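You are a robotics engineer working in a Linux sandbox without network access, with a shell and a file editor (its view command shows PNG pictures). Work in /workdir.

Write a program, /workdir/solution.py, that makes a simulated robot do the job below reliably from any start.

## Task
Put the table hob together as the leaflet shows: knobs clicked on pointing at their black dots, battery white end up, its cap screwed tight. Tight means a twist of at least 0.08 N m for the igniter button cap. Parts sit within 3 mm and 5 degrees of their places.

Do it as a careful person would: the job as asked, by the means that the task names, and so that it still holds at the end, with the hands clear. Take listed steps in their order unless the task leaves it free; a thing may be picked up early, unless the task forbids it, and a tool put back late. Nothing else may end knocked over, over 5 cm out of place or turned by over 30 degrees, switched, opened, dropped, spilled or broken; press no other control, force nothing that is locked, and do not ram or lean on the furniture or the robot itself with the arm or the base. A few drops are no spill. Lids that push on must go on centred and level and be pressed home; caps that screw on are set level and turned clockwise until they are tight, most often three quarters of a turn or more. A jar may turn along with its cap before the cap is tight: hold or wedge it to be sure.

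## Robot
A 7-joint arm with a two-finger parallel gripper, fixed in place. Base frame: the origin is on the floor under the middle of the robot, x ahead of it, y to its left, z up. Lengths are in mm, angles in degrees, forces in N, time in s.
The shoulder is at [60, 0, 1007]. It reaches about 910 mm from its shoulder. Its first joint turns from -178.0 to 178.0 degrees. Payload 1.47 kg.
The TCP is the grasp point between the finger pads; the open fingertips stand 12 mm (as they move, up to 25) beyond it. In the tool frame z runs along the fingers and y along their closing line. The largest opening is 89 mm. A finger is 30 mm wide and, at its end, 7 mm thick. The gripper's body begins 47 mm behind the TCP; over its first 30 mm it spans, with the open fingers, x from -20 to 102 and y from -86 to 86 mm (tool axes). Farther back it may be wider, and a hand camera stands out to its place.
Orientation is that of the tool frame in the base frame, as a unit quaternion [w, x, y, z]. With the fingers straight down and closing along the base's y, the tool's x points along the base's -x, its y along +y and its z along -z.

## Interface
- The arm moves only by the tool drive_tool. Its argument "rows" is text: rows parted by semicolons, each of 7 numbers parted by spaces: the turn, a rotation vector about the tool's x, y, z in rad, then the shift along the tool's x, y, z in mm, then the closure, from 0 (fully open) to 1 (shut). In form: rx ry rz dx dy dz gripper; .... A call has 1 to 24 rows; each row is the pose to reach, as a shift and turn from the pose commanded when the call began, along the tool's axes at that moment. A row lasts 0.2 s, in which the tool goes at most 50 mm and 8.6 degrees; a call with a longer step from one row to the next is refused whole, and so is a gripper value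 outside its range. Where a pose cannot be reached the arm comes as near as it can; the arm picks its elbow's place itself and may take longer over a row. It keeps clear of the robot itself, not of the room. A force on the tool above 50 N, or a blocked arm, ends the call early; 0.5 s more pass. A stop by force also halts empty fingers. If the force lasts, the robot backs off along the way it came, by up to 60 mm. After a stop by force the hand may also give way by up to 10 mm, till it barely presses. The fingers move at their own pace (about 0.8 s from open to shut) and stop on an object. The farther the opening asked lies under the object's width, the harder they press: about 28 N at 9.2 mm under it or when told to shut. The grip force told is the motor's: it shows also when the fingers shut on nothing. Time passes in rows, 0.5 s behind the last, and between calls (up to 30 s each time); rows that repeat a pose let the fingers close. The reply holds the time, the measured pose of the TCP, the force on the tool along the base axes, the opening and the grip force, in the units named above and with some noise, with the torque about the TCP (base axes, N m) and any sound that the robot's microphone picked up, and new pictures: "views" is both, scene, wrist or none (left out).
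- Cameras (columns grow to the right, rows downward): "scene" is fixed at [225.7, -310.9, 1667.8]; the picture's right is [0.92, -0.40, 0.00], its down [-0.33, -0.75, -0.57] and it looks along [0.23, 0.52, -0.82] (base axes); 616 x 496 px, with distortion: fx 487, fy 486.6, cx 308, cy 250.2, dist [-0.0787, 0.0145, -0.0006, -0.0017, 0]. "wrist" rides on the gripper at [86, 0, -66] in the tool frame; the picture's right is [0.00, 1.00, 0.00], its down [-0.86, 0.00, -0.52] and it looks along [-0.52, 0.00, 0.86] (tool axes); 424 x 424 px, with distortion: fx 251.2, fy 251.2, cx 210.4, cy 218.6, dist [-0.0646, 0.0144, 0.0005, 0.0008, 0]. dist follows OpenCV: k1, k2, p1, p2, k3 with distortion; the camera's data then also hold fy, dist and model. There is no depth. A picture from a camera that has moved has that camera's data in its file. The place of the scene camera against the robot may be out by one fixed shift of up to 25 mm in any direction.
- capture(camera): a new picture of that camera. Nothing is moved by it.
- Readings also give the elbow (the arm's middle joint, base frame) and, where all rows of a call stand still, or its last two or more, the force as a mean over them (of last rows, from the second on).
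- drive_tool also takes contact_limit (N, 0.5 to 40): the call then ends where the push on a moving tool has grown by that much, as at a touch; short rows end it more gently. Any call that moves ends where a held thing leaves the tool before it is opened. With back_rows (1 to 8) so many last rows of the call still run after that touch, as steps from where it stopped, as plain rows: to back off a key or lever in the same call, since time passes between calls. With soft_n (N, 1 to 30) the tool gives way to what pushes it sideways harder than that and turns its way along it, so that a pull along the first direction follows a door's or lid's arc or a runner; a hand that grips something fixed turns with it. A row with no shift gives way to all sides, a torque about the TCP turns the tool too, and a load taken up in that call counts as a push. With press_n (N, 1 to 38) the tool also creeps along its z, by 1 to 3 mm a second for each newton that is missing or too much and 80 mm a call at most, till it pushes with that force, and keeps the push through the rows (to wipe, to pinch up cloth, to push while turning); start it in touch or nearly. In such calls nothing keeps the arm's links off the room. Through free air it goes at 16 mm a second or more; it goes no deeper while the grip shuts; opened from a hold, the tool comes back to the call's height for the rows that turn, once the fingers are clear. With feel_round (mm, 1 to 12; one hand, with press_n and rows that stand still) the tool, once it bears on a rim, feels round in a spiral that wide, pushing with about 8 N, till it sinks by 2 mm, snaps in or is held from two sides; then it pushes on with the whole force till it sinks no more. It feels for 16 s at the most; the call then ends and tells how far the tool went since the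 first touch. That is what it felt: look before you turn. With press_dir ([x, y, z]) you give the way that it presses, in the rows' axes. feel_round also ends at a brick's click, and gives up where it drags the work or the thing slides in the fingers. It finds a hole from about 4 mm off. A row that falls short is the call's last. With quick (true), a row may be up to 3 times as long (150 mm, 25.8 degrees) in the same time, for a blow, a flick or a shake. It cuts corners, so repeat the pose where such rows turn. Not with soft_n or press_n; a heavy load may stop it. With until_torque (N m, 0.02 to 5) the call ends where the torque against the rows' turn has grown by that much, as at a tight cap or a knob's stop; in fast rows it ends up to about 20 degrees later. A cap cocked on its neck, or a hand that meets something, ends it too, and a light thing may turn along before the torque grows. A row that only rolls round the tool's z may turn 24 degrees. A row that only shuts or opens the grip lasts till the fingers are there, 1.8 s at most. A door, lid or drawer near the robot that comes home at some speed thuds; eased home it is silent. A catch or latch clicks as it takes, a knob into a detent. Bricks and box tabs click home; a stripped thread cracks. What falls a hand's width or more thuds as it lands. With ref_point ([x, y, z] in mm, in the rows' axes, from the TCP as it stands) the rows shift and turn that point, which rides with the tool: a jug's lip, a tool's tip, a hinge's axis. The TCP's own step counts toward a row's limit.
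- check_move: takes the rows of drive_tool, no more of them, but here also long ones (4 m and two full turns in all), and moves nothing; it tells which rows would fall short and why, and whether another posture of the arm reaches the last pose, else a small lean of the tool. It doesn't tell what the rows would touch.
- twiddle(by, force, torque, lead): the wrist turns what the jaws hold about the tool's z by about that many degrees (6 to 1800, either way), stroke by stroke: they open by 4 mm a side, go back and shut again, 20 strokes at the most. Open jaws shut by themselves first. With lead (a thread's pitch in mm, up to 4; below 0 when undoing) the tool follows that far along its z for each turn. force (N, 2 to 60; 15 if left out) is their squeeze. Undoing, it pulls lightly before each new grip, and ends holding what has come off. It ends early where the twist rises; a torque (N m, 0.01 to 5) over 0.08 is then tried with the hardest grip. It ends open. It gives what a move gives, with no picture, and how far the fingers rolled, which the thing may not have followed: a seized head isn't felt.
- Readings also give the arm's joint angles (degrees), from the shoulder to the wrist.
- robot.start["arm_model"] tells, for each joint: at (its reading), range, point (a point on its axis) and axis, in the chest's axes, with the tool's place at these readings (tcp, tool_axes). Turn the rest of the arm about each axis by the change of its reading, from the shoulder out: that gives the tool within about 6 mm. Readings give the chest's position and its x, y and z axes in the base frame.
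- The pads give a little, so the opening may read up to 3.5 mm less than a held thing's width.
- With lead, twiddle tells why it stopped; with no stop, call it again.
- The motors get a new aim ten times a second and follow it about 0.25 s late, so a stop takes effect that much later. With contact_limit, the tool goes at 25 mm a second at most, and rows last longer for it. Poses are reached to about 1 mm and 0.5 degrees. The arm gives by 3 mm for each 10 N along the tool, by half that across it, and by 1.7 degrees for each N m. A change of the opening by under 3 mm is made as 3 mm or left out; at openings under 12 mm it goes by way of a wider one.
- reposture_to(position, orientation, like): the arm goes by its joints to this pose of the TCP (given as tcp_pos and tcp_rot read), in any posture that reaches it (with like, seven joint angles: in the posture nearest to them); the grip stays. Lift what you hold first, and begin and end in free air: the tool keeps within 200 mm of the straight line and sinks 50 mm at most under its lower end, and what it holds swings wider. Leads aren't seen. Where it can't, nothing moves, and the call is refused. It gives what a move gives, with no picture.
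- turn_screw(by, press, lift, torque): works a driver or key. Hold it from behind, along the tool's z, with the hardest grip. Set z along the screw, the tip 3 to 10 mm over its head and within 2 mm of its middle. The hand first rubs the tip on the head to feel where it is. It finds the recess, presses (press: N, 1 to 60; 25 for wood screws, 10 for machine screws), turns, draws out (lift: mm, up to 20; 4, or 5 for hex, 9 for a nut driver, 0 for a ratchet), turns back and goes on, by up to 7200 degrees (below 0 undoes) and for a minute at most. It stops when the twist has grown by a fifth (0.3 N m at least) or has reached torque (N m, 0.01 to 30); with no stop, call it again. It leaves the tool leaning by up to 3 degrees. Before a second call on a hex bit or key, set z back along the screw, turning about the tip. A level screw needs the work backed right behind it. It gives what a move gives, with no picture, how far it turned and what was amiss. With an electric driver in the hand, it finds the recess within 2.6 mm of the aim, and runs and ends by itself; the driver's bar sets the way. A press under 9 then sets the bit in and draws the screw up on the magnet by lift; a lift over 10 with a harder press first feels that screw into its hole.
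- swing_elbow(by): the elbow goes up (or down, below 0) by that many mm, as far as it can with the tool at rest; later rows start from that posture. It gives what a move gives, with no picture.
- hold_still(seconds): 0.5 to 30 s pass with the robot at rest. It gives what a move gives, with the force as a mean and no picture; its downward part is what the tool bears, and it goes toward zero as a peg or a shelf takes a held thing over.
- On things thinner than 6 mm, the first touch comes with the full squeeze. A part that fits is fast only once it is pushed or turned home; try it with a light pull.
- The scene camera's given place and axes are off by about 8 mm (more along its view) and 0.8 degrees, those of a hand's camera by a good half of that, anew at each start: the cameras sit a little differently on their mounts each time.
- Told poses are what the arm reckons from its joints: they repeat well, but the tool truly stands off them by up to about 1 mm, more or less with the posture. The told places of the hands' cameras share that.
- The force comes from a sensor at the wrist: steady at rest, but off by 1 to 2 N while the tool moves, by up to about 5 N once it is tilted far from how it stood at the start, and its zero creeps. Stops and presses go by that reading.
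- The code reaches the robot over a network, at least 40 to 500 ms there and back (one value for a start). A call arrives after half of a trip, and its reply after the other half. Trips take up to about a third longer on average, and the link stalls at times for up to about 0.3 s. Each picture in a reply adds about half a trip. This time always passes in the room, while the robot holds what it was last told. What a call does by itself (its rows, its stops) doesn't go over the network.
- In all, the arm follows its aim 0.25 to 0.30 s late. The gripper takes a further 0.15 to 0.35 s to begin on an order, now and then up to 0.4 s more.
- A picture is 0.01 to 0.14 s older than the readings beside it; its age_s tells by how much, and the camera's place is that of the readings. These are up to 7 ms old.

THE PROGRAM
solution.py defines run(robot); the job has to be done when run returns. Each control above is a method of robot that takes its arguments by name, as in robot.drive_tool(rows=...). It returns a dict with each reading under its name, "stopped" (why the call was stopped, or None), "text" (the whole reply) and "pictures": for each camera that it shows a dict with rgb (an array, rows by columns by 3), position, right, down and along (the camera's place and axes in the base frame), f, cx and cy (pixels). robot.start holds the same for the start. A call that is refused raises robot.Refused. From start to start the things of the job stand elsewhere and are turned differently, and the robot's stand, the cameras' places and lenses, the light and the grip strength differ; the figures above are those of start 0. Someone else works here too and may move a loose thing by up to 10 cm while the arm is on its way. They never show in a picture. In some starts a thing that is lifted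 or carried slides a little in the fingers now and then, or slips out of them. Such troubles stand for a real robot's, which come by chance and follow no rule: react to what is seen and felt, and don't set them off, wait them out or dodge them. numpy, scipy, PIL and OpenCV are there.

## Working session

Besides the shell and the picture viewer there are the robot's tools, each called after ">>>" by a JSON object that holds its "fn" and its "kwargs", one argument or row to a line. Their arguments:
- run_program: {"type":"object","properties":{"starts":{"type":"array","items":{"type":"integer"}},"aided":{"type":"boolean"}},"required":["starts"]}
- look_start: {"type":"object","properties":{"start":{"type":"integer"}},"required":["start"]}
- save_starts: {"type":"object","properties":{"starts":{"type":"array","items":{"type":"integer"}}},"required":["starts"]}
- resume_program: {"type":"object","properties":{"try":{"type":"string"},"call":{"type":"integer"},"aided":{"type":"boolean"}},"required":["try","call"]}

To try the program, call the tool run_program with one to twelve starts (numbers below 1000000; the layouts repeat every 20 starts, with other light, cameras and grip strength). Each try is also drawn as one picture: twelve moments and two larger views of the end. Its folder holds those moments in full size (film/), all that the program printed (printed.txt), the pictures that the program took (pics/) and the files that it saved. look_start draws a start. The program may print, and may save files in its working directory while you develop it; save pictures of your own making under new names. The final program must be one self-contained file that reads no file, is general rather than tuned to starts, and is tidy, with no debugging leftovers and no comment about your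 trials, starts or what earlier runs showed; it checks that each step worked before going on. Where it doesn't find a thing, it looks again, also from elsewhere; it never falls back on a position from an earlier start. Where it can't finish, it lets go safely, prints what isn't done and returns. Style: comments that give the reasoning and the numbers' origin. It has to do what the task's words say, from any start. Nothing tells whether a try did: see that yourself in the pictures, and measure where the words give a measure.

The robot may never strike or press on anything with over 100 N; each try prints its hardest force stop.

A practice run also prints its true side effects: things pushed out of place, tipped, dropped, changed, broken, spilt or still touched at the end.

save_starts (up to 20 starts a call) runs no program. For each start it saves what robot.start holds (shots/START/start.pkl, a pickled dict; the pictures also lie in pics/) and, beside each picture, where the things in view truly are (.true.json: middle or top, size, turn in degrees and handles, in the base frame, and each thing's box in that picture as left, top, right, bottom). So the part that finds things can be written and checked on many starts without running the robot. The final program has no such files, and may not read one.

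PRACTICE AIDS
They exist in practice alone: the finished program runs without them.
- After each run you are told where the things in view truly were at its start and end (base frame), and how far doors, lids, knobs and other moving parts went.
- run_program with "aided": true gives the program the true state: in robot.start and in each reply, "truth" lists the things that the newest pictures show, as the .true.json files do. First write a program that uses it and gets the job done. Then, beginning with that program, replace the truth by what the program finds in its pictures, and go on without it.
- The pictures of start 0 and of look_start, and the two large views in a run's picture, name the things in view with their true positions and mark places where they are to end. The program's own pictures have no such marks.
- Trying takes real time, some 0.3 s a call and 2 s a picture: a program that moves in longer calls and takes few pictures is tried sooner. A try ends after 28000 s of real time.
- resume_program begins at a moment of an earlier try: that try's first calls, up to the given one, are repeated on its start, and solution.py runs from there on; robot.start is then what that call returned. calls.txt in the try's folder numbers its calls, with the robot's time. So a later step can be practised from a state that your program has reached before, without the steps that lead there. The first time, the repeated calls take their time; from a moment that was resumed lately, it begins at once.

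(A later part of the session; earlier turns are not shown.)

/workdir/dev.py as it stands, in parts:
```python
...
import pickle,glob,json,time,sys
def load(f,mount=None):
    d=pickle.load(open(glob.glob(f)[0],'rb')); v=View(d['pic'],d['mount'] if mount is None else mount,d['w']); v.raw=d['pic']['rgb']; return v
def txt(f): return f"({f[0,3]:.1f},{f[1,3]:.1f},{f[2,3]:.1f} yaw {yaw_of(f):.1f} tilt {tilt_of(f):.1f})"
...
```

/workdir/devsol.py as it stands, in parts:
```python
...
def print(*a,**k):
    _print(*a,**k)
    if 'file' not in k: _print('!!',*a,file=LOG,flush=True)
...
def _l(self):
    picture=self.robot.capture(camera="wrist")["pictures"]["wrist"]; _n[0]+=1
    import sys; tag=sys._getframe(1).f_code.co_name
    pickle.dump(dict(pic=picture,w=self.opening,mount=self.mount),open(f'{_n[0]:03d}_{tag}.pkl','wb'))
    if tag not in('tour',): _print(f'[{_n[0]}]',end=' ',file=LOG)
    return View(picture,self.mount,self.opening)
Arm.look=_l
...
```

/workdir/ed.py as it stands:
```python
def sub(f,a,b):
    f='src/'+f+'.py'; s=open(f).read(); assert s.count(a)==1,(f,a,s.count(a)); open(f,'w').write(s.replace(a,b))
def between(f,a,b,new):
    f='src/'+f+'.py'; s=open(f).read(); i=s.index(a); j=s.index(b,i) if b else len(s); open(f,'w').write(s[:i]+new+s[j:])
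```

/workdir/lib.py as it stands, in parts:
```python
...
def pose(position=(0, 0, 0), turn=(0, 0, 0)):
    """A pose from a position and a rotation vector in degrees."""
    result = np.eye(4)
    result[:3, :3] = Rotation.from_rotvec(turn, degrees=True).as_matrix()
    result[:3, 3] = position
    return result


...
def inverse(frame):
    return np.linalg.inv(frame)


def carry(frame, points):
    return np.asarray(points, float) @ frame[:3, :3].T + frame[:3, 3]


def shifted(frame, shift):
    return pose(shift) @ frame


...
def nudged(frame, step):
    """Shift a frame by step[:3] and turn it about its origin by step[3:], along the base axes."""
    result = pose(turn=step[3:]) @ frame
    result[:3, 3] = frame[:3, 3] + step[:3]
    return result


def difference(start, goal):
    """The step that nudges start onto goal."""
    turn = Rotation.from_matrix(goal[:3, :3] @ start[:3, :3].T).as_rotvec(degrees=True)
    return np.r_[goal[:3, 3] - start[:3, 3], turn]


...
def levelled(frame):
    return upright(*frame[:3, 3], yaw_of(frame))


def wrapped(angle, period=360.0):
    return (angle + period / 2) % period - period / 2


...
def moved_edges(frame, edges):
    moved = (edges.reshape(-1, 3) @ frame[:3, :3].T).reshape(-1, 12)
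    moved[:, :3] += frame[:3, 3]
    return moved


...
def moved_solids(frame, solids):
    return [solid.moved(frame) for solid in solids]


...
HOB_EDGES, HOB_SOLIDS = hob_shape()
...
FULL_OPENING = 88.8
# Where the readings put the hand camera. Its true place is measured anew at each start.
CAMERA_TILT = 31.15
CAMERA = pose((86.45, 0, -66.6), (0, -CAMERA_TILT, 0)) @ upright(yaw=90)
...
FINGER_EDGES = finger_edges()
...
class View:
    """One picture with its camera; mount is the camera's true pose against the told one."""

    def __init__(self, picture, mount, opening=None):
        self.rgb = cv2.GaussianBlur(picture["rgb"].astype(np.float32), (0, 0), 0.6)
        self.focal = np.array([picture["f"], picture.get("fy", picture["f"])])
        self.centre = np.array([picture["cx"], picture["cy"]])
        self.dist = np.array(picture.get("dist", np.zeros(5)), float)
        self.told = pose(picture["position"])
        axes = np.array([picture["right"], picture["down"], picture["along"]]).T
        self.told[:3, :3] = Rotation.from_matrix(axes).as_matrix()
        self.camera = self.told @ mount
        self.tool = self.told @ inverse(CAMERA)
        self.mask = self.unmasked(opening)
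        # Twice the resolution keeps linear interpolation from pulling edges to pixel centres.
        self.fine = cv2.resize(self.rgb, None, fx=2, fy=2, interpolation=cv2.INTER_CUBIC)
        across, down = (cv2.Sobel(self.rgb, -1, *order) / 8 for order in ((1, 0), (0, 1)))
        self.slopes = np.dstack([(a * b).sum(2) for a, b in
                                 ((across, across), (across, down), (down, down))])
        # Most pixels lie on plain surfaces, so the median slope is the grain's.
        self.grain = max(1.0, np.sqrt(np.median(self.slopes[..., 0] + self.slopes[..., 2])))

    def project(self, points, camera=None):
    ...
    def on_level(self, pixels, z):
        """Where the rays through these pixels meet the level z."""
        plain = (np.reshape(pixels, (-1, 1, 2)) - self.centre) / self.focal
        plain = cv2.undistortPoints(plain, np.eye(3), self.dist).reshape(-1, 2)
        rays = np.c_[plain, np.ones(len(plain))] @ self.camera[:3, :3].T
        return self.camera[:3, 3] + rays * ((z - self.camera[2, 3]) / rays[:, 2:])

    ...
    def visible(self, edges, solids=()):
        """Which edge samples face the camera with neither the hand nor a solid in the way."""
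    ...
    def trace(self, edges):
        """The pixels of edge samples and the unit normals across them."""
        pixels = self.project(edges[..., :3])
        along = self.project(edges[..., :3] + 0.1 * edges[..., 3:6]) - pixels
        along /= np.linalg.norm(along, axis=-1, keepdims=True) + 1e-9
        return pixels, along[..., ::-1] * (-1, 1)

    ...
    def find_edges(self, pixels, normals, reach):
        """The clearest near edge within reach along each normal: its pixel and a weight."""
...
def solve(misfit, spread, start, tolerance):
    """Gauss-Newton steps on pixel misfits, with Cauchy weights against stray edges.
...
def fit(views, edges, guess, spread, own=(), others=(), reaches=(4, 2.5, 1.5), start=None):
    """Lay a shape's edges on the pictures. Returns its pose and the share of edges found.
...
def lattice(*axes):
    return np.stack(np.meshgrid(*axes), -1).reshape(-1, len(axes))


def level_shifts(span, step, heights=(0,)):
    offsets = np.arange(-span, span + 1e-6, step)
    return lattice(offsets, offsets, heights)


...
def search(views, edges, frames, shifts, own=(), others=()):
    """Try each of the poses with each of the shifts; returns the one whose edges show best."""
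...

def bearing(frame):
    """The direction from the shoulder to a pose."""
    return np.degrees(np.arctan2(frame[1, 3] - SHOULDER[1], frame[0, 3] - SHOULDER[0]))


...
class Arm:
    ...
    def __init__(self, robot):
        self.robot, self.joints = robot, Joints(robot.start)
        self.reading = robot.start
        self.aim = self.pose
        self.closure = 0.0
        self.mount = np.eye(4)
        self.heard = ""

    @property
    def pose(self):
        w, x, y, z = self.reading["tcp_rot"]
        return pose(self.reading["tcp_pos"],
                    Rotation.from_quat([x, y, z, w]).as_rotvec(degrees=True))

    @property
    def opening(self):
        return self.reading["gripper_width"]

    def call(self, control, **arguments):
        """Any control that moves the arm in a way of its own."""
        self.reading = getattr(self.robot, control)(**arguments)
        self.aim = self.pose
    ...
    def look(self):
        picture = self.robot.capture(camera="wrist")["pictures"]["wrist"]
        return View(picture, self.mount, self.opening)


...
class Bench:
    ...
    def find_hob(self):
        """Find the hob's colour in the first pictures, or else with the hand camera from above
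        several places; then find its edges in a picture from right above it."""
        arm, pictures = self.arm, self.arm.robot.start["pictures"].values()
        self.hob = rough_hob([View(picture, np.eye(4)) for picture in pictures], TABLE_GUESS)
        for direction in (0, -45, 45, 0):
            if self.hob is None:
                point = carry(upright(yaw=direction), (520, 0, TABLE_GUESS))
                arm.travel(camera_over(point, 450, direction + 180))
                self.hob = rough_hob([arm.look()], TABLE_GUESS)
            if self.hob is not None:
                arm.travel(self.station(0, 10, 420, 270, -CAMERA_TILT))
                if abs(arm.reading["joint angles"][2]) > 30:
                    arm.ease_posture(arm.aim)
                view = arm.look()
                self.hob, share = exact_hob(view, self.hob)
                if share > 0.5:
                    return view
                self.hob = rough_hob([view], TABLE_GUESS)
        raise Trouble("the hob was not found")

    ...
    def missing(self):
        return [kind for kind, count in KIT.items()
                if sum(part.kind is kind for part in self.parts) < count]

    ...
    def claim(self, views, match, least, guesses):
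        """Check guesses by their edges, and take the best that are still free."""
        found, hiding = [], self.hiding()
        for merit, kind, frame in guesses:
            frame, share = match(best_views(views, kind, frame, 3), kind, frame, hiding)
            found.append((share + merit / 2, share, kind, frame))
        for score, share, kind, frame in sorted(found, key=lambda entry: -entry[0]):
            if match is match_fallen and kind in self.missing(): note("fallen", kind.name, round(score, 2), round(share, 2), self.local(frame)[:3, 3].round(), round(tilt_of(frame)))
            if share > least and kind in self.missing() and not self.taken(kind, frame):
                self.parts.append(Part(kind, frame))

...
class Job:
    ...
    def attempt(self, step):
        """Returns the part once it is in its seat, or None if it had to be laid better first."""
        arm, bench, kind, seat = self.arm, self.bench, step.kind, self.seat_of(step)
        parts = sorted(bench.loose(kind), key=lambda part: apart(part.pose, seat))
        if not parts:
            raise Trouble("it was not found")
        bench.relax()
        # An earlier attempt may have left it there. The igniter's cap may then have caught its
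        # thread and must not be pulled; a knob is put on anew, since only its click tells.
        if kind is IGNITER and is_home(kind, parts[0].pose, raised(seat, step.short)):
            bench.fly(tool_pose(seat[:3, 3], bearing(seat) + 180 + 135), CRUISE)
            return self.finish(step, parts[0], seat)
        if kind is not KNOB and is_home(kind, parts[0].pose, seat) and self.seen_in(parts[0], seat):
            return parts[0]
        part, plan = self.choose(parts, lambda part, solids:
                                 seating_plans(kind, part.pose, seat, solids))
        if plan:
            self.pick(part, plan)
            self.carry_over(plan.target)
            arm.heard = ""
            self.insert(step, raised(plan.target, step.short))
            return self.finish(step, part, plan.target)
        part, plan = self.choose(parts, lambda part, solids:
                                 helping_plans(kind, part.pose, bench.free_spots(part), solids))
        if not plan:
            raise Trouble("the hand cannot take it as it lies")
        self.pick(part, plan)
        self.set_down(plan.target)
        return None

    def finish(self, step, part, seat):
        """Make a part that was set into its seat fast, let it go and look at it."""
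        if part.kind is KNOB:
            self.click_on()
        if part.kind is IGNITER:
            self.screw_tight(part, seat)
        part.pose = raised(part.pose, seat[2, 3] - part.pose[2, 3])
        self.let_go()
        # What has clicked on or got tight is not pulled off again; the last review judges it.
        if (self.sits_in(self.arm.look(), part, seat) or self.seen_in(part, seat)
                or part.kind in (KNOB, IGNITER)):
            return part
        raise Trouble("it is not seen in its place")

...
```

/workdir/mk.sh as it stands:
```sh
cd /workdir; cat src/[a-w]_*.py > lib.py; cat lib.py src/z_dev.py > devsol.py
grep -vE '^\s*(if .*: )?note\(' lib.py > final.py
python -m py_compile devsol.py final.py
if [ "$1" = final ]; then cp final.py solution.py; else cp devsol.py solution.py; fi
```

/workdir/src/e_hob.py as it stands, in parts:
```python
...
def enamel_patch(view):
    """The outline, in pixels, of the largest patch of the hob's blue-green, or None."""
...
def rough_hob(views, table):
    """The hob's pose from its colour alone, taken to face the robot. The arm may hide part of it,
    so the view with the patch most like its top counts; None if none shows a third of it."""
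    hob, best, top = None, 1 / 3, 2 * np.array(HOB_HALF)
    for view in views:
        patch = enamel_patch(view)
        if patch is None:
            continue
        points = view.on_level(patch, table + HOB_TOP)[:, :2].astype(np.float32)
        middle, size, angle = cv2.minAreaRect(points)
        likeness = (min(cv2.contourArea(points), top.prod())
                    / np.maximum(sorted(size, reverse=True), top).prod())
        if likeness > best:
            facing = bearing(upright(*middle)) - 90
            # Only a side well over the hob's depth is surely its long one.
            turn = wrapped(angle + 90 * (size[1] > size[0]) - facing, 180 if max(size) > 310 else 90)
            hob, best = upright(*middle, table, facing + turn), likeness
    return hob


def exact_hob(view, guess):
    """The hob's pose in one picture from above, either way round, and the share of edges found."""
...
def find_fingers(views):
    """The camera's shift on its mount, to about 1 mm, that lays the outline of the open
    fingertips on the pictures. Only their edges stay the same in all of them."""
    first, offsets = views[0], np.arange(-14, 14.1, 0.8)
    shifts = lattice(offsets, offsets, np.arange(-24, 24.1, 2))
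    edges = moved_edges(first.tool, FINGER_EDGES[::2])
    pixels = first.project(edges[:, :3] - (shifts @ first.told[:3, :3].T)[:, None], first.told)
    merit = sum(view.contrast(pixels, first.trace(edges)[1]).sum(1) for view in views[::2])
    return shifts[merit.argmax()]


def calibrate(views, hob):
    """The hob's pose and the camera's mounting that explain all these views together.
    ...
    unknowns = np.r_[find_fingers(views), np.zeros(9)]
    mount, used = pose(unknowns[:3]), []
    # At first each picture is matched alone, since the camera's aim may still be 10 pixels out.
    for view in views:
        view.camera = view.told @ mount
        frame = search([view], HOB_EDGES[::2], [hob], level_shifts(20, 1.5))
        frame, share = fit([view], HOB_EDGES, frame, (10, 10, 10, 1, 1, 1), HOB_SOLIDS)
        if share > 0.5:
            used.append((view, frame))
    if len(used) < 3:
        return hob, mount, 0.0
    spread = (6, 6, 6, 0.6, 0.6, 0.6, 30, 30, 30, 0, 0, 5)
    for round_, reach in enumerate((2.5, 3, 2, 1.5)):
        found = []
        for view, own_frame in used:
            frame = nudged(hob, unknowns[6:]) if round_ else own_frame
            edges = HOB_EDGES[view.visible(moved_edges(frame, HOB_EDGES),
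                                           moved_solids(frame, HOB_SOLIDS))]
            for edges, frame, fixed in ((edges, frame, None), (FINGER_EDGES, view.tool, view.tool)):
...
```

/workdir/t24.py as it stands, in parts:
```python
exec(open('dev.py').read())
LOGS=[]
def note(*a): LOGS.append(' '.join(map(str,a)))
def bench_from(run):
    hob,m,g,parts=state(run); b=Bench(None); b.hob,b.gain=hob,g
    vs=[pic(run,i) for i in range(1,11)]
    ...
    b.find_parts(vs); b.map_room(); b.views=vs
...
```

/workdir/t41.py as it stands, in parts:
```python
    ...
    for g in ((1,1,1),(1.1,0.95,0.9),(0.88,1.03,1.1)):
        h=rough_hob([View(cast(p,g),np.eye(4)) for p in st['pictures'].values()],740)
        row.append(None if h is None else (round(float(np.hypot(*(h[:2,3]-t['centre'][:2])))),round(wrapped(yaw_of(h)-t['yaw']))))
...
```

```bash
cd /workdir; cat > t45.py <<'E'
from dev import *
def note(*a): pass
calibrate.__globals__['note']=note
np.set_printoptions(precision=1,suppress=True,linewidth=150)
for r in sys.argv[1:]:
    r='runs/'+r
    views=[load(g,np.eye(4)) for g in sorted(glob.glob(r+'/0[01]*.pkl'))[:10]]
    hob,_=exact_hob(views[0],rough_hob(views[:1],740))
    hob,m,sh=calibrate(views,hob); print(r,txt(hob),difference(np.eye(4),m),sh, views[0].focal,views[0].centre,views[0].dist)
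    for v,g in zip(views,sorted(glob.glob(r+'/0[01]*.pkl'))):
        f=search([v],HOB_EDGES[::2],[hob],level_shifts(20,1.5)); f,s=fit([v],HOB_EDGES,f,(10,10,10,0,0,1),HOB_SOLIDS)
        print('  ',difference(hob,f),round(s,2),v.visible(moved_edges(hob,HOB_EDGES),moved_solids(hob,HOB_SOLIDS)).sum(),pickle.load(open(g,'rb'))['pic'].get('age_s'))
E
python t45.py 027_start42 $(cd runs; ls -d *start1002|tail -1) 027_start43 026_start5004
```

```text
runs/027_start42 (655.5,99.0,740.7 yaw -90.1 tilt 0.0) [-0.3  3.6  2.6 -1.1  0.2  0.5] 0.5734116390816871 [251.2 251.2] [210.4 218.6] [-0.1  0.   0.   0.   0. ]
   [-0.3  0.2 -0.9  0.   0.  -0.1] 0.91 238 0.028
   [0.5 2.3 3.9 0.  0.  0.1] 0.95 222 0.043
   [0.3 1.4 2.2 0.  0.  0.6] 0.94 143 0.038
   [-0.1  2.5 -2.9  0.   0.   0.6] 0.88 152 0.046
   [-0.2  2.9 -2.4  0.   0.   0.2] 0.74 235 0.041
   [ 2.4  0.3 -4.6  0.   0.   0.1] 0.87 249 0.047
   [ 0.  -2.4 -2.8  0.   0.   0.1] 0.87 208 0.037
   [ 0.  -2.  -2.4  0.   0.  -0.4] 0.9 147 0.032
   [-0.4 -1.6  2.6  0.   0.  -0.3] 0.88 138 0.027
   [ 0.1 -1.5  2.5  0.   0.   0.1] 0.88 141 0.022
runs/021_start1002 (655.7,99.4,739.1 yaw -90.1 tilt 0.0) [-0.9  4.7 -4.2 -0.7 -0.1 -0.1] 0.7866440294284097 [251.2 251.2] [210.4 218.6] [-0.1  0.   0.   0.   0. ]
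   [-0.5 -0.4  0.8  0.   0.  -0.2] 0.86 239 0.103
   [0.  0.7 2.2 0.  0.  0. ] 0.95 169 0.104
   [0.6 1.2 2.1 0.  0.  0.5] 0.95 148 0.121
   [ 0.1  0.6 -0.8  0.   0.   0.2] 0.97 149 0.09
   [-0.1  0.9 -0.4  0.   0.   0.1] 0.9 227 0.097
   [ 0.6  0.1 -1.3  0.   0.  -0. ] 0.98 250 0.092
   [ 0.1 -0.6 -0.5  0.   0.  -0. ] 0.91 207 0.104
   [ 0.  -1.  -0.5  0.   0.  -0.4] 0.9 157 0.117
   [ 0.7  0.2  0.9  0.   0.  -0.2] 0.88 95 0.119
   [-0.4 -0.5  2.7  0.   0.   0.5] 0.74 126 0.118
runs/027_start43 (556.4,150.4,740.3 yaw -90.1 tilt 0.0) [-0.2  4.6  1.1  0.1 -0.3 -0. ] 0.8656554712892741 [251.2 251.2] [210.4 218.6] [-0.1  0.   0.   0.   0. ]
   [-0.   0.3  0.8  0.   0.  -0.1] 0.88 234 0.081
   [-0.1  0.2 -0.2  0.   0.  -0.1] 0.93 222 0.07
   [-0.2  0.   0.3  0.   0.  -0.1] 0.95 151 0.079
   [ 0.3 -0.5  0.4  0.   0.  -0.2] 0.98 134 0.095
   [ 0.2 -0.6  0.4  0.   0.   0.1] 0.96 228 0.096
   [ 0.1  0.4  0.5  0.   0.  -0. ] 0.93 243 0.079
   [-0.7 -0.2 -0.5  0.   0.   0.1] 0.98 204 0.067
   [-0.4  0.2 -1.   0.   0.  -0.1] 0.97 152 0.071
   [ 0.6  0.5 -0.1  0.   0.   0.1] 0.9 135 0.067
   [-0.3 -0.1  0.1  0.   0.   0.2] 0.82 143 0.074
runs/026_start5004 (555.0,-0.6,739.1 yaw -90.0 tilt 0.0) [ -4.6   4.4 -10.7  -0.3   0.3   0.1] 0.958171206225681 [251.2 251.2] [210.4 218.6] [-0.1  0.   0.   0.   0. ]
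   [ 0.1  0.1 -0.4  0.   0.  -0.1] 0.94 241 0.047
   [-0.1  0.1  0.5  0.   0.   0.1] 0.97 137 0.02
   [-0.2  0.2  0.7  0.   0.   0.1] 0.99 124 0.044
   [ 0.3  0.2 -0.4  0.   0.  -0. ] 0.98 143 0.039
   [-0.5  0.2 -0.1  0.   0.   0.1] 0.94 225 0.04
   [-0.2  0.  -0.5  0.   0.  -0. ] 0.93 246 0.022
   [ 0.2  0.1 -0.3  0.   0.   0. ] 0.94 200 0.028
   [ 0.1 -0.4 -0.7  0.   0.  -0.1] 0.97 157 0.05
   [ 0.1 -0.1 -0.1  0.   0.  -0. ] 0.86 110 0.042
   [ 0.   0.7 -0.3  0.   0.   0.1] 0.89 117 0.023
```

```bash
cd /workdir; cat > t46.py <<'E'
from dev import *
def note(*a): pass
calibrate.__globals__['note']=note
np.set_printoptions(precision=2,suppress=True,linewidth=170)
L=set()
for s in range(900,960):
    p=pickle.load(open(f'shots/{s}/start.pkl','rb'))['pictures']['wrist']; L.add((p['f'],p['fy'],p['cx'],p['cy'],*p['dist']))
print(len(L),list(L)[:3])
def cal(views,hob,mount,lens,fingers=True,rot=0.6):
    f0,c0,d0=views[0].focal.copy(),views[0].centre.copy(),views[0].dist.copy()
    found=[]
    for v in views:
        f=search([v],HOB_EDGES[::2],[hob],level_shifts(20,1.5)); f,s=fit([v],HOB_EDGES,f,(10,10,10,1,1,1),HOB_SOLIDS)
        e=HOB_EDGES[v.visible(moved_edges(f,HOB_EDGES),moved_solids(f,HOB_SOLIDS))]
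        for edges,frame,fixed in [(e,f,None)]+[(FINGER_EDGES,v.tool,v.tool)]*fingers:
            px,n=v.trace(moved_edges(frame,edges)); at,w=v.find_edges(px,n,2); found.append((v,edges[:,:3],fixed,n,at,w))
    def misfit(t):
        for v in views: v.focal=f0*(1+t[12]/100); v.centre=c0+t[13:15]; v.dist=d0+(t[15]/100,0,0,0,0)
        c,p=pose(t[:3],t[3:6]),nudged(hob,t[6:12])
        return np.concatenate([w*((v.project(carry(p if fx is None else fx,P),v.told@c)-at)*n).sum(1) for v,P,fx,n,at,w in found])
    u=np.r_[difference(np.eye(4),mount),np.zeros(10)]
    for tol in (10,10,1,1,0.5,0.5): u=solve(misfit,(6,6,6,rot,rot,rot,30,30,30,0,0,5,*lens),u,tol)
    e=misfit(u); w=np.concatenate([x[-1] for x in found]); oh=np.concatenate([[x[2] is None]*len(x[1]) for x in found]); hit=(w>0.2)&(abs(e)<w)
    print('  ',lens,fingers,u[:6],'z',round(hob[2,3]+u[8],1),u[12:],hit[oh].mean().round(2),hit[~oh].mean().round(2) if fingers else '',np.median(abs(e[w>0.5])).round(2))
    misfit(0*u)
for r in sys.argv[1:]:
    r='runs/'+r
    views=[load(g,np.eye(4)) for g in sorted(glob.glob(r+'/0[01]*.pkl'))[:10]]
    hob,_=exact_hob(views[0],rough_hob(views[:1],740))
    hob,m,sh=calibrate(views,hob); print(r,txt(hob),difference(np.eye(4),m),sh)
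    cal(views,hob,m,(0,0,0,0)); cal(views,hob,m,(0,0,0,0),False); cal(views,hob,m,(2,0,0,0)); cal(views,hob,m,(0,5,5,0)); cal(views,hob,m,(2,5,5,2))
E
python t46.py 027_start42 $(cd runs; ls -d *start1002|tail -1) 027_start43 026_start5004 027_start59
```

```text
1 [(251.2, 251.2, 210.4, 218.6, np.float64(-0.0646), np.float64(0.0144), np.float64(0.0005), np.float64(0.0008), np.float64(0.0))]
runs/027_start42 (655.5,99.0,740.7 yaw -90.1 tilt 0.0) [-0.31  3.6   2.56 -1.07  0.17  0.46] 0.5734116390816871
   (0, 0, 0, 0) True [-0.25  3.78  2.54 -1.02  0.15  0.47] z 739.9 [0. 0. 0. 0.] 0.51 0.96 0.59
   (0, 0, 0, 0) False [ 0.08 10.93 -0.18  0.15  0.09  0.45] z 741.7 [0. 0. 0. 0.] 0.97  0.23
   (2, 0, 0, 0) True [-0.3   3.67 -3.75 -1.12  0.18  0.5 ] z 731.5 [5.84 0.   0.   0.  ] 0.69 0.88 0.47
   (0, 5, 5, 0) True [-0.28  2.68  1.94  0.33  0.02  0.5 ] z 741.2 [ 0.   -0.8  -8.23  0.  ] 0.61 0.96 0.43
   (2, 5, 5, 2) True [-0.32  3.24 -2.87 -0.52  0.01  0.51] z 733.5 [ 4.9  -0.95 -3.7  -0.36] 0.7 0.92 0.45
runs/021_start1002 (655.7,99.4,739.1 yaw -90.1 tilt 0.0) [-0.9   4.74 -4.2  -0.72 -0.13 -0.12] 0.7866440294284097
   (0, 0, 0, 0) True [-0.89  4.8  -4.22 -0.7  -0.14 -0.13] z 739.1 [0. 0. 0. 0.] 0.78 0.96 0.43
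   (0, 0, 0, 0) False [-0.55  7.52 -4.06 -0.16 -0.2  -0.18] z 738.9 [0. 0. 0. 0.] 0.93  0.26
   (2, 0, 0, 0) True [-0.96  4.6  -7.16 -0.75 -0.11 -0.14] z 736.1 [2.56 0.   0.   0.  ] 0.85 0.96 0.35
   (0, 5, 5, 0) True [-0.92  3.99 -4.6   0.11 -0.11 -0.16] z 740.3 [ 0.    0.15 -4.96  0.  ] 0.81 0.97 0.32
   (2, 5, 5, 2) True [-0.95  4.24 -6.88 -0.36 -0.04 -0.17] z 737.2 [ 2.25  0.4  -2.46 -0.28] 0.87 0.97 0.3
runs/027_start43 (556.4,150.4,740.3 yaw -90.1 tilt 0.0) [-0.17  4.63  1.09  0.07 -0.26 -0.01] 0.8656554712892741
   (0, 0, 0, 0) True [-0.16  4.64  1.09  0.07 -0.27 -0.02] z 740.3 [0. 0. 0. 0.] 0.86 0.93 0.28
   (0, 0, 0, 0) False [-0.46  4.11  1.22 -0.03 -0.22 -0.03] z 740.3 [0. 0. 0. 0.] 0.87  0.38
   (2, 0, 0, 0) True [-0.16  4.64  1.06  0.07 -0.27 -0.02] z 740.2 [0.04 0.   0.   0.  ] 0.86 0.93 0.28
   (0, 5, 5, 0) True [-0.16  4.7   1.11  0.01 -0.48  0.  ] z 740.1 [ 0.   -1.06  0.38  0.  ] 0.86 0.93 0.28
   (2, 5, 5, 2) True [-0.15  4.69  1.23  0.04 -0.51  0.  ] z 740.3 [-0.08 -1.18  0.24 -0.16] 0.86 0.93 0.28
runs/026_start5004 (555.0,-0.6,739.1 yaw -90.0 tilt 0.0) [ -4.64   4.43 -10.73  -0.33   0.35   0.15] 0.958171206225681
   (0, 0, 0, 0) True [ -4.6    4.43 -10.73  -0.32   0.35   0.18] z 739.0 [0. 0. 0. 0.] 0.93 0.96 0.2
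   (0, 0, 0, 0) False [ -3.83   5.18 -14.22  -0.24   0.2    0.07] z 742.5 [0. 0. 0. 0.] 0.94  0.21
   (2, 0, 0, 0) True [ -4.61   4.4  -11.2   -0.33   0.35   0.18] z 738.6 [0.39 0.   0.   0.  ] 0.93 0.96 0.2
   (0, 5, 5, 0) True [ -4.67   4.28 -10.84  -0.14   0.2    0.18] z 739.2 [ 0.   -0.86 -1.09  0.  ] 0.94 0.96 0.2
   (2, 5, 5, 2) True [ -4.67   4.28 -10.99  -0.16   0.21   0.18] z 739.1 [ 0.13 -0.82 -1.    0.  ] 0.94 0.96 0.19
runs/027_start59 (705.2,99.5,739.7 yaw -90.0 tilt 0.0) [ 0.84 -1.97  7.7  -0.18 -0.16  0.25] 0.9567567567567568
   (0, 0, 0, 0) True [ 0.84 -1.97  7.69 -0.18 -0.16  0.25] z 739.7 [0. 0. 0. 0.] 0.97 0.96 0.17
   (0, 0, 0, 0) False [ 0.8  -1.64  5.92 -0.15 -0.15  0.26] z 741.5 [0. 0. 0. 0.] 0.97  0.2
   (2, 0, 0, 0) True [ 0.83 -1.99  7.49 -0.19 -0.16  0.25] z 739.4 [0.21 0.   0.   0.  ] 0.97 0.96 0.17
   (0, 5, 5, 0) True [ 0.83 -2.04  7.66 -0.11 -0.21  0.25] z 739.8 [ 0.   -0.25 -0.44  0.  ] 0.97 0.96 0.16
   (2, 5, 5, 2) True [ 0.83 -2.03  7.57 -0.13 -0.2   0.25] z 739.6 [ 0.08 -0.22 -0.34  0.04] 0.97 0.96 0.16
```

>>> {"fn": "save_starts", "kwargs": {
  "starts": [42,1002,47,43]
}}

```text
shots/42: start.pkl, pics/000_scene.true.json, pics/000_wrist.true.json
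shots/1002: start.pkl, pics/000_scene.true.json, pics/000_wrist.true.json
shots/47: start.pkl, pics/000_scene.true.json, pics/000_wrist.true.json
shots/43: start.pkl, pics/000_scene.true.json, pics/000_wrist.true.json
```

```bash
cd /workdir; cat > t47.py <<'E'
from dev import *
np.set_printoptions(precision=2,suppress=True,linewidth=170)
A=[];S=[42,1002,47,43,0]+list(range(900,960))
for s in S:
    st=pickle.load(open(f'shots/{s}/start.pkl','rb')); w,x,y,z=st['tcp_rot']
    T=pose(st['tcp_pos'],Rotation.from_quat([x,y,z,w]).as_rotvec(degrees=True))
    v=View(st['pictures']['wrist'],np.eye(4)); A.append(np.r_[difference(CAMERA,inverse(T)@v.told),st['gripper_width']])
A=np.array(A); print(A[:5]); print(A.mean(0),A.std(0),A.min(0),A.max(0))
print([k for k in st], [k for k in st['pictures']['wrist']])
E
python t47.py
```

```text
[[ 4.25  0.32  2.7   0.06 -0.07  0.04 88.8 ]
 [ 1.35  0.32  0.9   0.05 -0.07  0.01 88.9 ]
 [-0.25 -0.47 -0.4  -0.01  0.03 -0.01 88.9 ]
 [ 0.45 -0.15 -0.1   0.1  -0.03 -0.09 88.8 ]
 [-0.08 -0.27  0.04  0.03  0.04  0.02 88.8 ]]
[ 0.09 -0.01  0.02 -0.01  0.01 -0.01 88.8 ] [0.58 0.21 0.38 0.06 0.05 0.07 0.06] [-0.35 -0.47 -0.4  -0.14 -0.1  -0.21 88.7 ] [ 4.25  0.4   2.7   0.12  0.13  0.16 88.9 ]
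['stopped', 'text', 'time_s', 'tcp_pos', 'tcp_rot', 'ft_force', 'wrist_torque', 'gripper_width', 'finger_force', 'joint angles', 'elbow', 'chest position', 'chest axes', 'pictures', 'arm_model'] ['position', 'right', 'down', 'along', 'f', 'cx', 'cy', 'fy', 'dist', 'model', 'age_s', 'rgb']
```

```bash
cd /workdir; grep -n "View(" src/*.py dev.py t26.py t34.py t24.py | grep -v "^src/x_"; grep -n "CAMERA\b" src/[a-w]*.py; python - <<'E'
exec(open('ed.py').read())
sub('c_view','''    """One picture with its camera; mount is the camera's true pose against the told one."""

    def __init__(self, picture, mount, opening=None):''','''    """One picture with its camera. mount is the camera's true pose against the told one; tool and
    opening tell where the hand was."""

    def __init__(self, picture, mount=np.eye(4), tool=None, opening=None):''')
sub('c_view','''        self.camera = self.told @ mount
        self.tool = self.told @ inverse(CAMERA)
''','''        self.camera, self.tool = self.told @ mount, tool
''')
sub('b_model',"# Where the readings put the hand camera. Its true place is measured anew at each start.","# About where the hand camera sits, for aiming it. Its true place is measured at each start.")
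sub('d_arm','''    @property
    def pose(self):
        w, x, y, z = self.reading["tcp_rot"]
        return pose(self.reading["tcp_pos"],
                    Rotation.from_quat([x, y, z, w]).as_rotvec(degrees=True))
''','''    @property
    def pose(self):
        return tool_in(self.reading)
''')
sub('d_arm','''def bearing(frame):''','''def tool_in(reading):
    w, x, y, z = reading["tcp_rot"]
    return pose(reading["tcp_pos"], Rotation.from_quat([x, y, z, w]).as_rotvec(degrees=True))


def bearing(frame):''')
sub('d_arm','''        picture = self.robot.capture(camera="wrist")["pictures"]["wrist"]
        return View(picture, self.mount, self.opening)
''','''        reply = self.robot.capture(camera="wrist")
        return View(reply["pictures"]["wrist"], self.mount, tool_in(reply), self.opening)
''')
sub('h_bench','View(picture, np.eye(4))','View(picture)')
sub('z_dev','''    picture=self.robot.capture(camera="wrist")["pictures"]["wrist"]; _n[0]+=1''','''    reply=self.robot.capture(camera="wrist"); picture=reply["pictures"]["wrist"]; _n[0]+=1''')
sub('z_dev','w=self.opening,mount=self.mount)','w=self.opening,mount=self.mount,tool=tool_in(reply),w2=reply["gripper_width"],before=self.pose)')
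sub('z_dev','return View(picture,self.mount,self.opening)','return View(picture,self.mount,tool_in(reply),self.opening)')
s=open('dev.py').read()
s=s.replace("v=View(d['pic'],d['mount'] if mount is None else mount,d['w'])","v=View(d['pic'],d['mount'] if mount is None else mount,d['tool'] if 'tool' in d else View(d['pic']).told@inverse(shifted(CAMERA,OFF)),d['w'])").replace("def load(","OFF=[0,0,0]\ndef load(")
open('dev.py','w').write(s)
E
sh mk.sh; python - <<'E'
import dev
from dev import *
def note(*a): print(*a)
calibrate.__globals__['note']=note
np.set_printoptions(precision=2,suppress=True,linewidth=170)
for r,off in (('027_start42',(4.25,0.32,2.7)),('021_start1002',(1.35,.32,.9))):
    dev.OFF[:]=off
    views=[load(g,np.eye(4)) for g in sorted(glob.glob('runs/'+r+'/0[01]*.pkl'))[:10]]
    hob,_=exact_hob(views[0],rough_hob(views[:1],740))
    hob,m,sh=calibrate(views,hob); print(r,txt(hob),difference(np.eye(4),m),sh)
E
```

```text
src/d_arm.py:221:        return View(picture, self.mount, self.opening)
src/h_bench.py:122:        self.hob = rough_hob([View(picture, np.eye(4)) for picture in pictures], TABLE_GUESS)
src/z_dev.py:15:    return View(picture,self.mount,self.opening)
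dev.py:4:    d=pickle.load(open(glob.glob(f)[0],'rb')); v=View(d['pic'],d['mount'] if mount is None else mount,d['w']); v.raw=d['pic']['rgb']; return v
dev.py:21:    views=[View(p,np.eye(4),88.8) for p in pics]
src/b_model.py:150:CAMERA = pose((86.45, 0, -66.6), (0, -CAMERA_TILT, 0)) @ upright(yaw=90)
src/c_view.py:24:        self.tool = self.told @ inverse(CAMERA)
src/e_hob.py:120:    return shifted(tool, np.add(point, (0, 0, height)) - (tool @ CAMERA)[:3, 3])
CAL 10 0.96 0.95
027_start42 (655.5,99.2,739.8 yaw -90.1 tilt 0.0) [-0.73 10.65  1.69  0.14  0.24  0.5 ] 0.95
CAL 10 0.92 0.97
021_start1002 (655.7,99.4,739.4 yaw -90.1 tilt 0.0) [-1.4   6.99 -4.58 -0.28 -0.04 -0.13] 0.9222032935831914
```

```bash
cd /workdir; python - <<'E'
exec(open('ed.py').read())
sub('e_hob','''    first, offsets = views[0], np.arange(-14, 14.1, 0.8)
    shifts = lattice(offsets, offsets, np.arange(-24, 24.1, 2))
''','''    first, shifts = views[0], level_shifts(18, 1, np.linspace(-24, 24, 21))
''')
sub('e_hob','''            used.append((view, frame))
''','''            used.append((view, frame))
            hob = levelled(frame)
''')
sub('e_hob','''            turn = wrapped(angle + 90 * (size[1] > size[0]) - facing, 180 if max(size) > 310 else 90)
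''','''            period = 180 if max(size) > 310 else 90
            turn = wrapped(angle + 90 * (size[1] > size[0]) - facing, period)
''')
sub('i_job','def finish(self, step, part, seat)','def finish(self, part, seat)')
sub('i_job','self.finish(step, parts[0], seat)','self.finish(parts[0], seat)')
sub('i_job','self.finish(step, part, plan.target)','self.finish(part, plan.target)')
sub('h_bench','''        for score, share, kind, frame in sorted(found, key=lambda entry: -entry[0]):
            if match is match_fallen and kind in self.missing(): note("fallen", kind.name, round(score, 2), round(share, 2)''','''        for _, share, kind, frame in sorted(found, key=lambda entry: -entry[0]):
            if match is match_fallen and kind in self.missing(): note("fallen", kind.name, round(_, 2), round(share, 2)''')
E
sh mk.sh; python t44.py | awk '{print}' | sed 's/ff-m//; s/m-old//' | python -c "
import sys,re
for l in sys.stdin:
    n=[float(x) for x in re.findall(r'-?\d+\.?\d*',l)]
    if max(map(abs,n[1:4]))>1.7 or max(map(abs,n[4:10]))>0.15 or n[11]<10 or min(n[12:14])<0.9: print(l,end='')
print('done')"
sed -i "s/\[View(cast(p,g),np.eye(4)) for p/[View(cast(p,g)) for p/" t41.py; python - <<'E'
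from dev import *
for s in (919,938,942):
    st=pickle.load(open(f'shots/{s}/start.pkl','rb'))
    for k,p in st['pictures'].items():
        v=View(p); pt=v.on_level(enamel_patch(v),802.5)[:,:2].astype(np.float32); print(s,k,np.round(cv2.minAreaRect(pt)[1]),round(cv2.minAreaRect(pt)[2]),round(cv2.contourArea(pt)/805))
E
```

```text
43  [-0.8  0.4 -1.1]  [ 0.  0. -0.  0. -0.  0.] z 740.3 (10,) 0.87 0.93 0.2
42  [ 0.3  1.4 -0.2]  [-1.  -7.3  6.1 -1.2  0.2  0.1] z 740.7 (10,) 0.57 0.96 0.2
2003  [-1.8  0.3  0.6]  [-0. -0.  0. -0.  0.  0.] z 739.4 (10,) 0.93 0.98 0.2
1002  [-0.1  1.3 -0.6]  [-0. -0.  0. -0.  0.  0.] z 739.1 (10,) 0.79 0.96 0.2
done
919 scene [397. 394.] 1 145
919 wrist [362. 346.] 1 117
938 scene [370. 447.] 1 135
938 wrist [387. 327.] 9 88
942 scene [417. 318.] 87 121
942 wrist [341. 343.] 90 94
```

```bash
cd /workdir; python - <<'E'
exec(open('ed.py').read())
sub('e_hob','''            # Only a side well over the hob's depth is surely its long one.
            period = 180 if max(size) > 310 else 90
''','''            # Walls seen aslant lengthen a patch and the arm shortens it, so the long side can be
            # in doubt; then the side that runs across the robot's view is taken for it.
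            period = 180 if max(size) > max(310, 1.3 * min(size)) else 90
''')
E
sh mk.sh; python t41.py
```

```text
9 table hob [(13, 0), (51, 0), (13, 0)]
926 table hob [(52, 1), (51, 1), (51, 1)]
936 table hob [(82, -1), (82, -1), (82, -1)]
938 table hob [(50, 9), (50, 9), (51, 9)]
```

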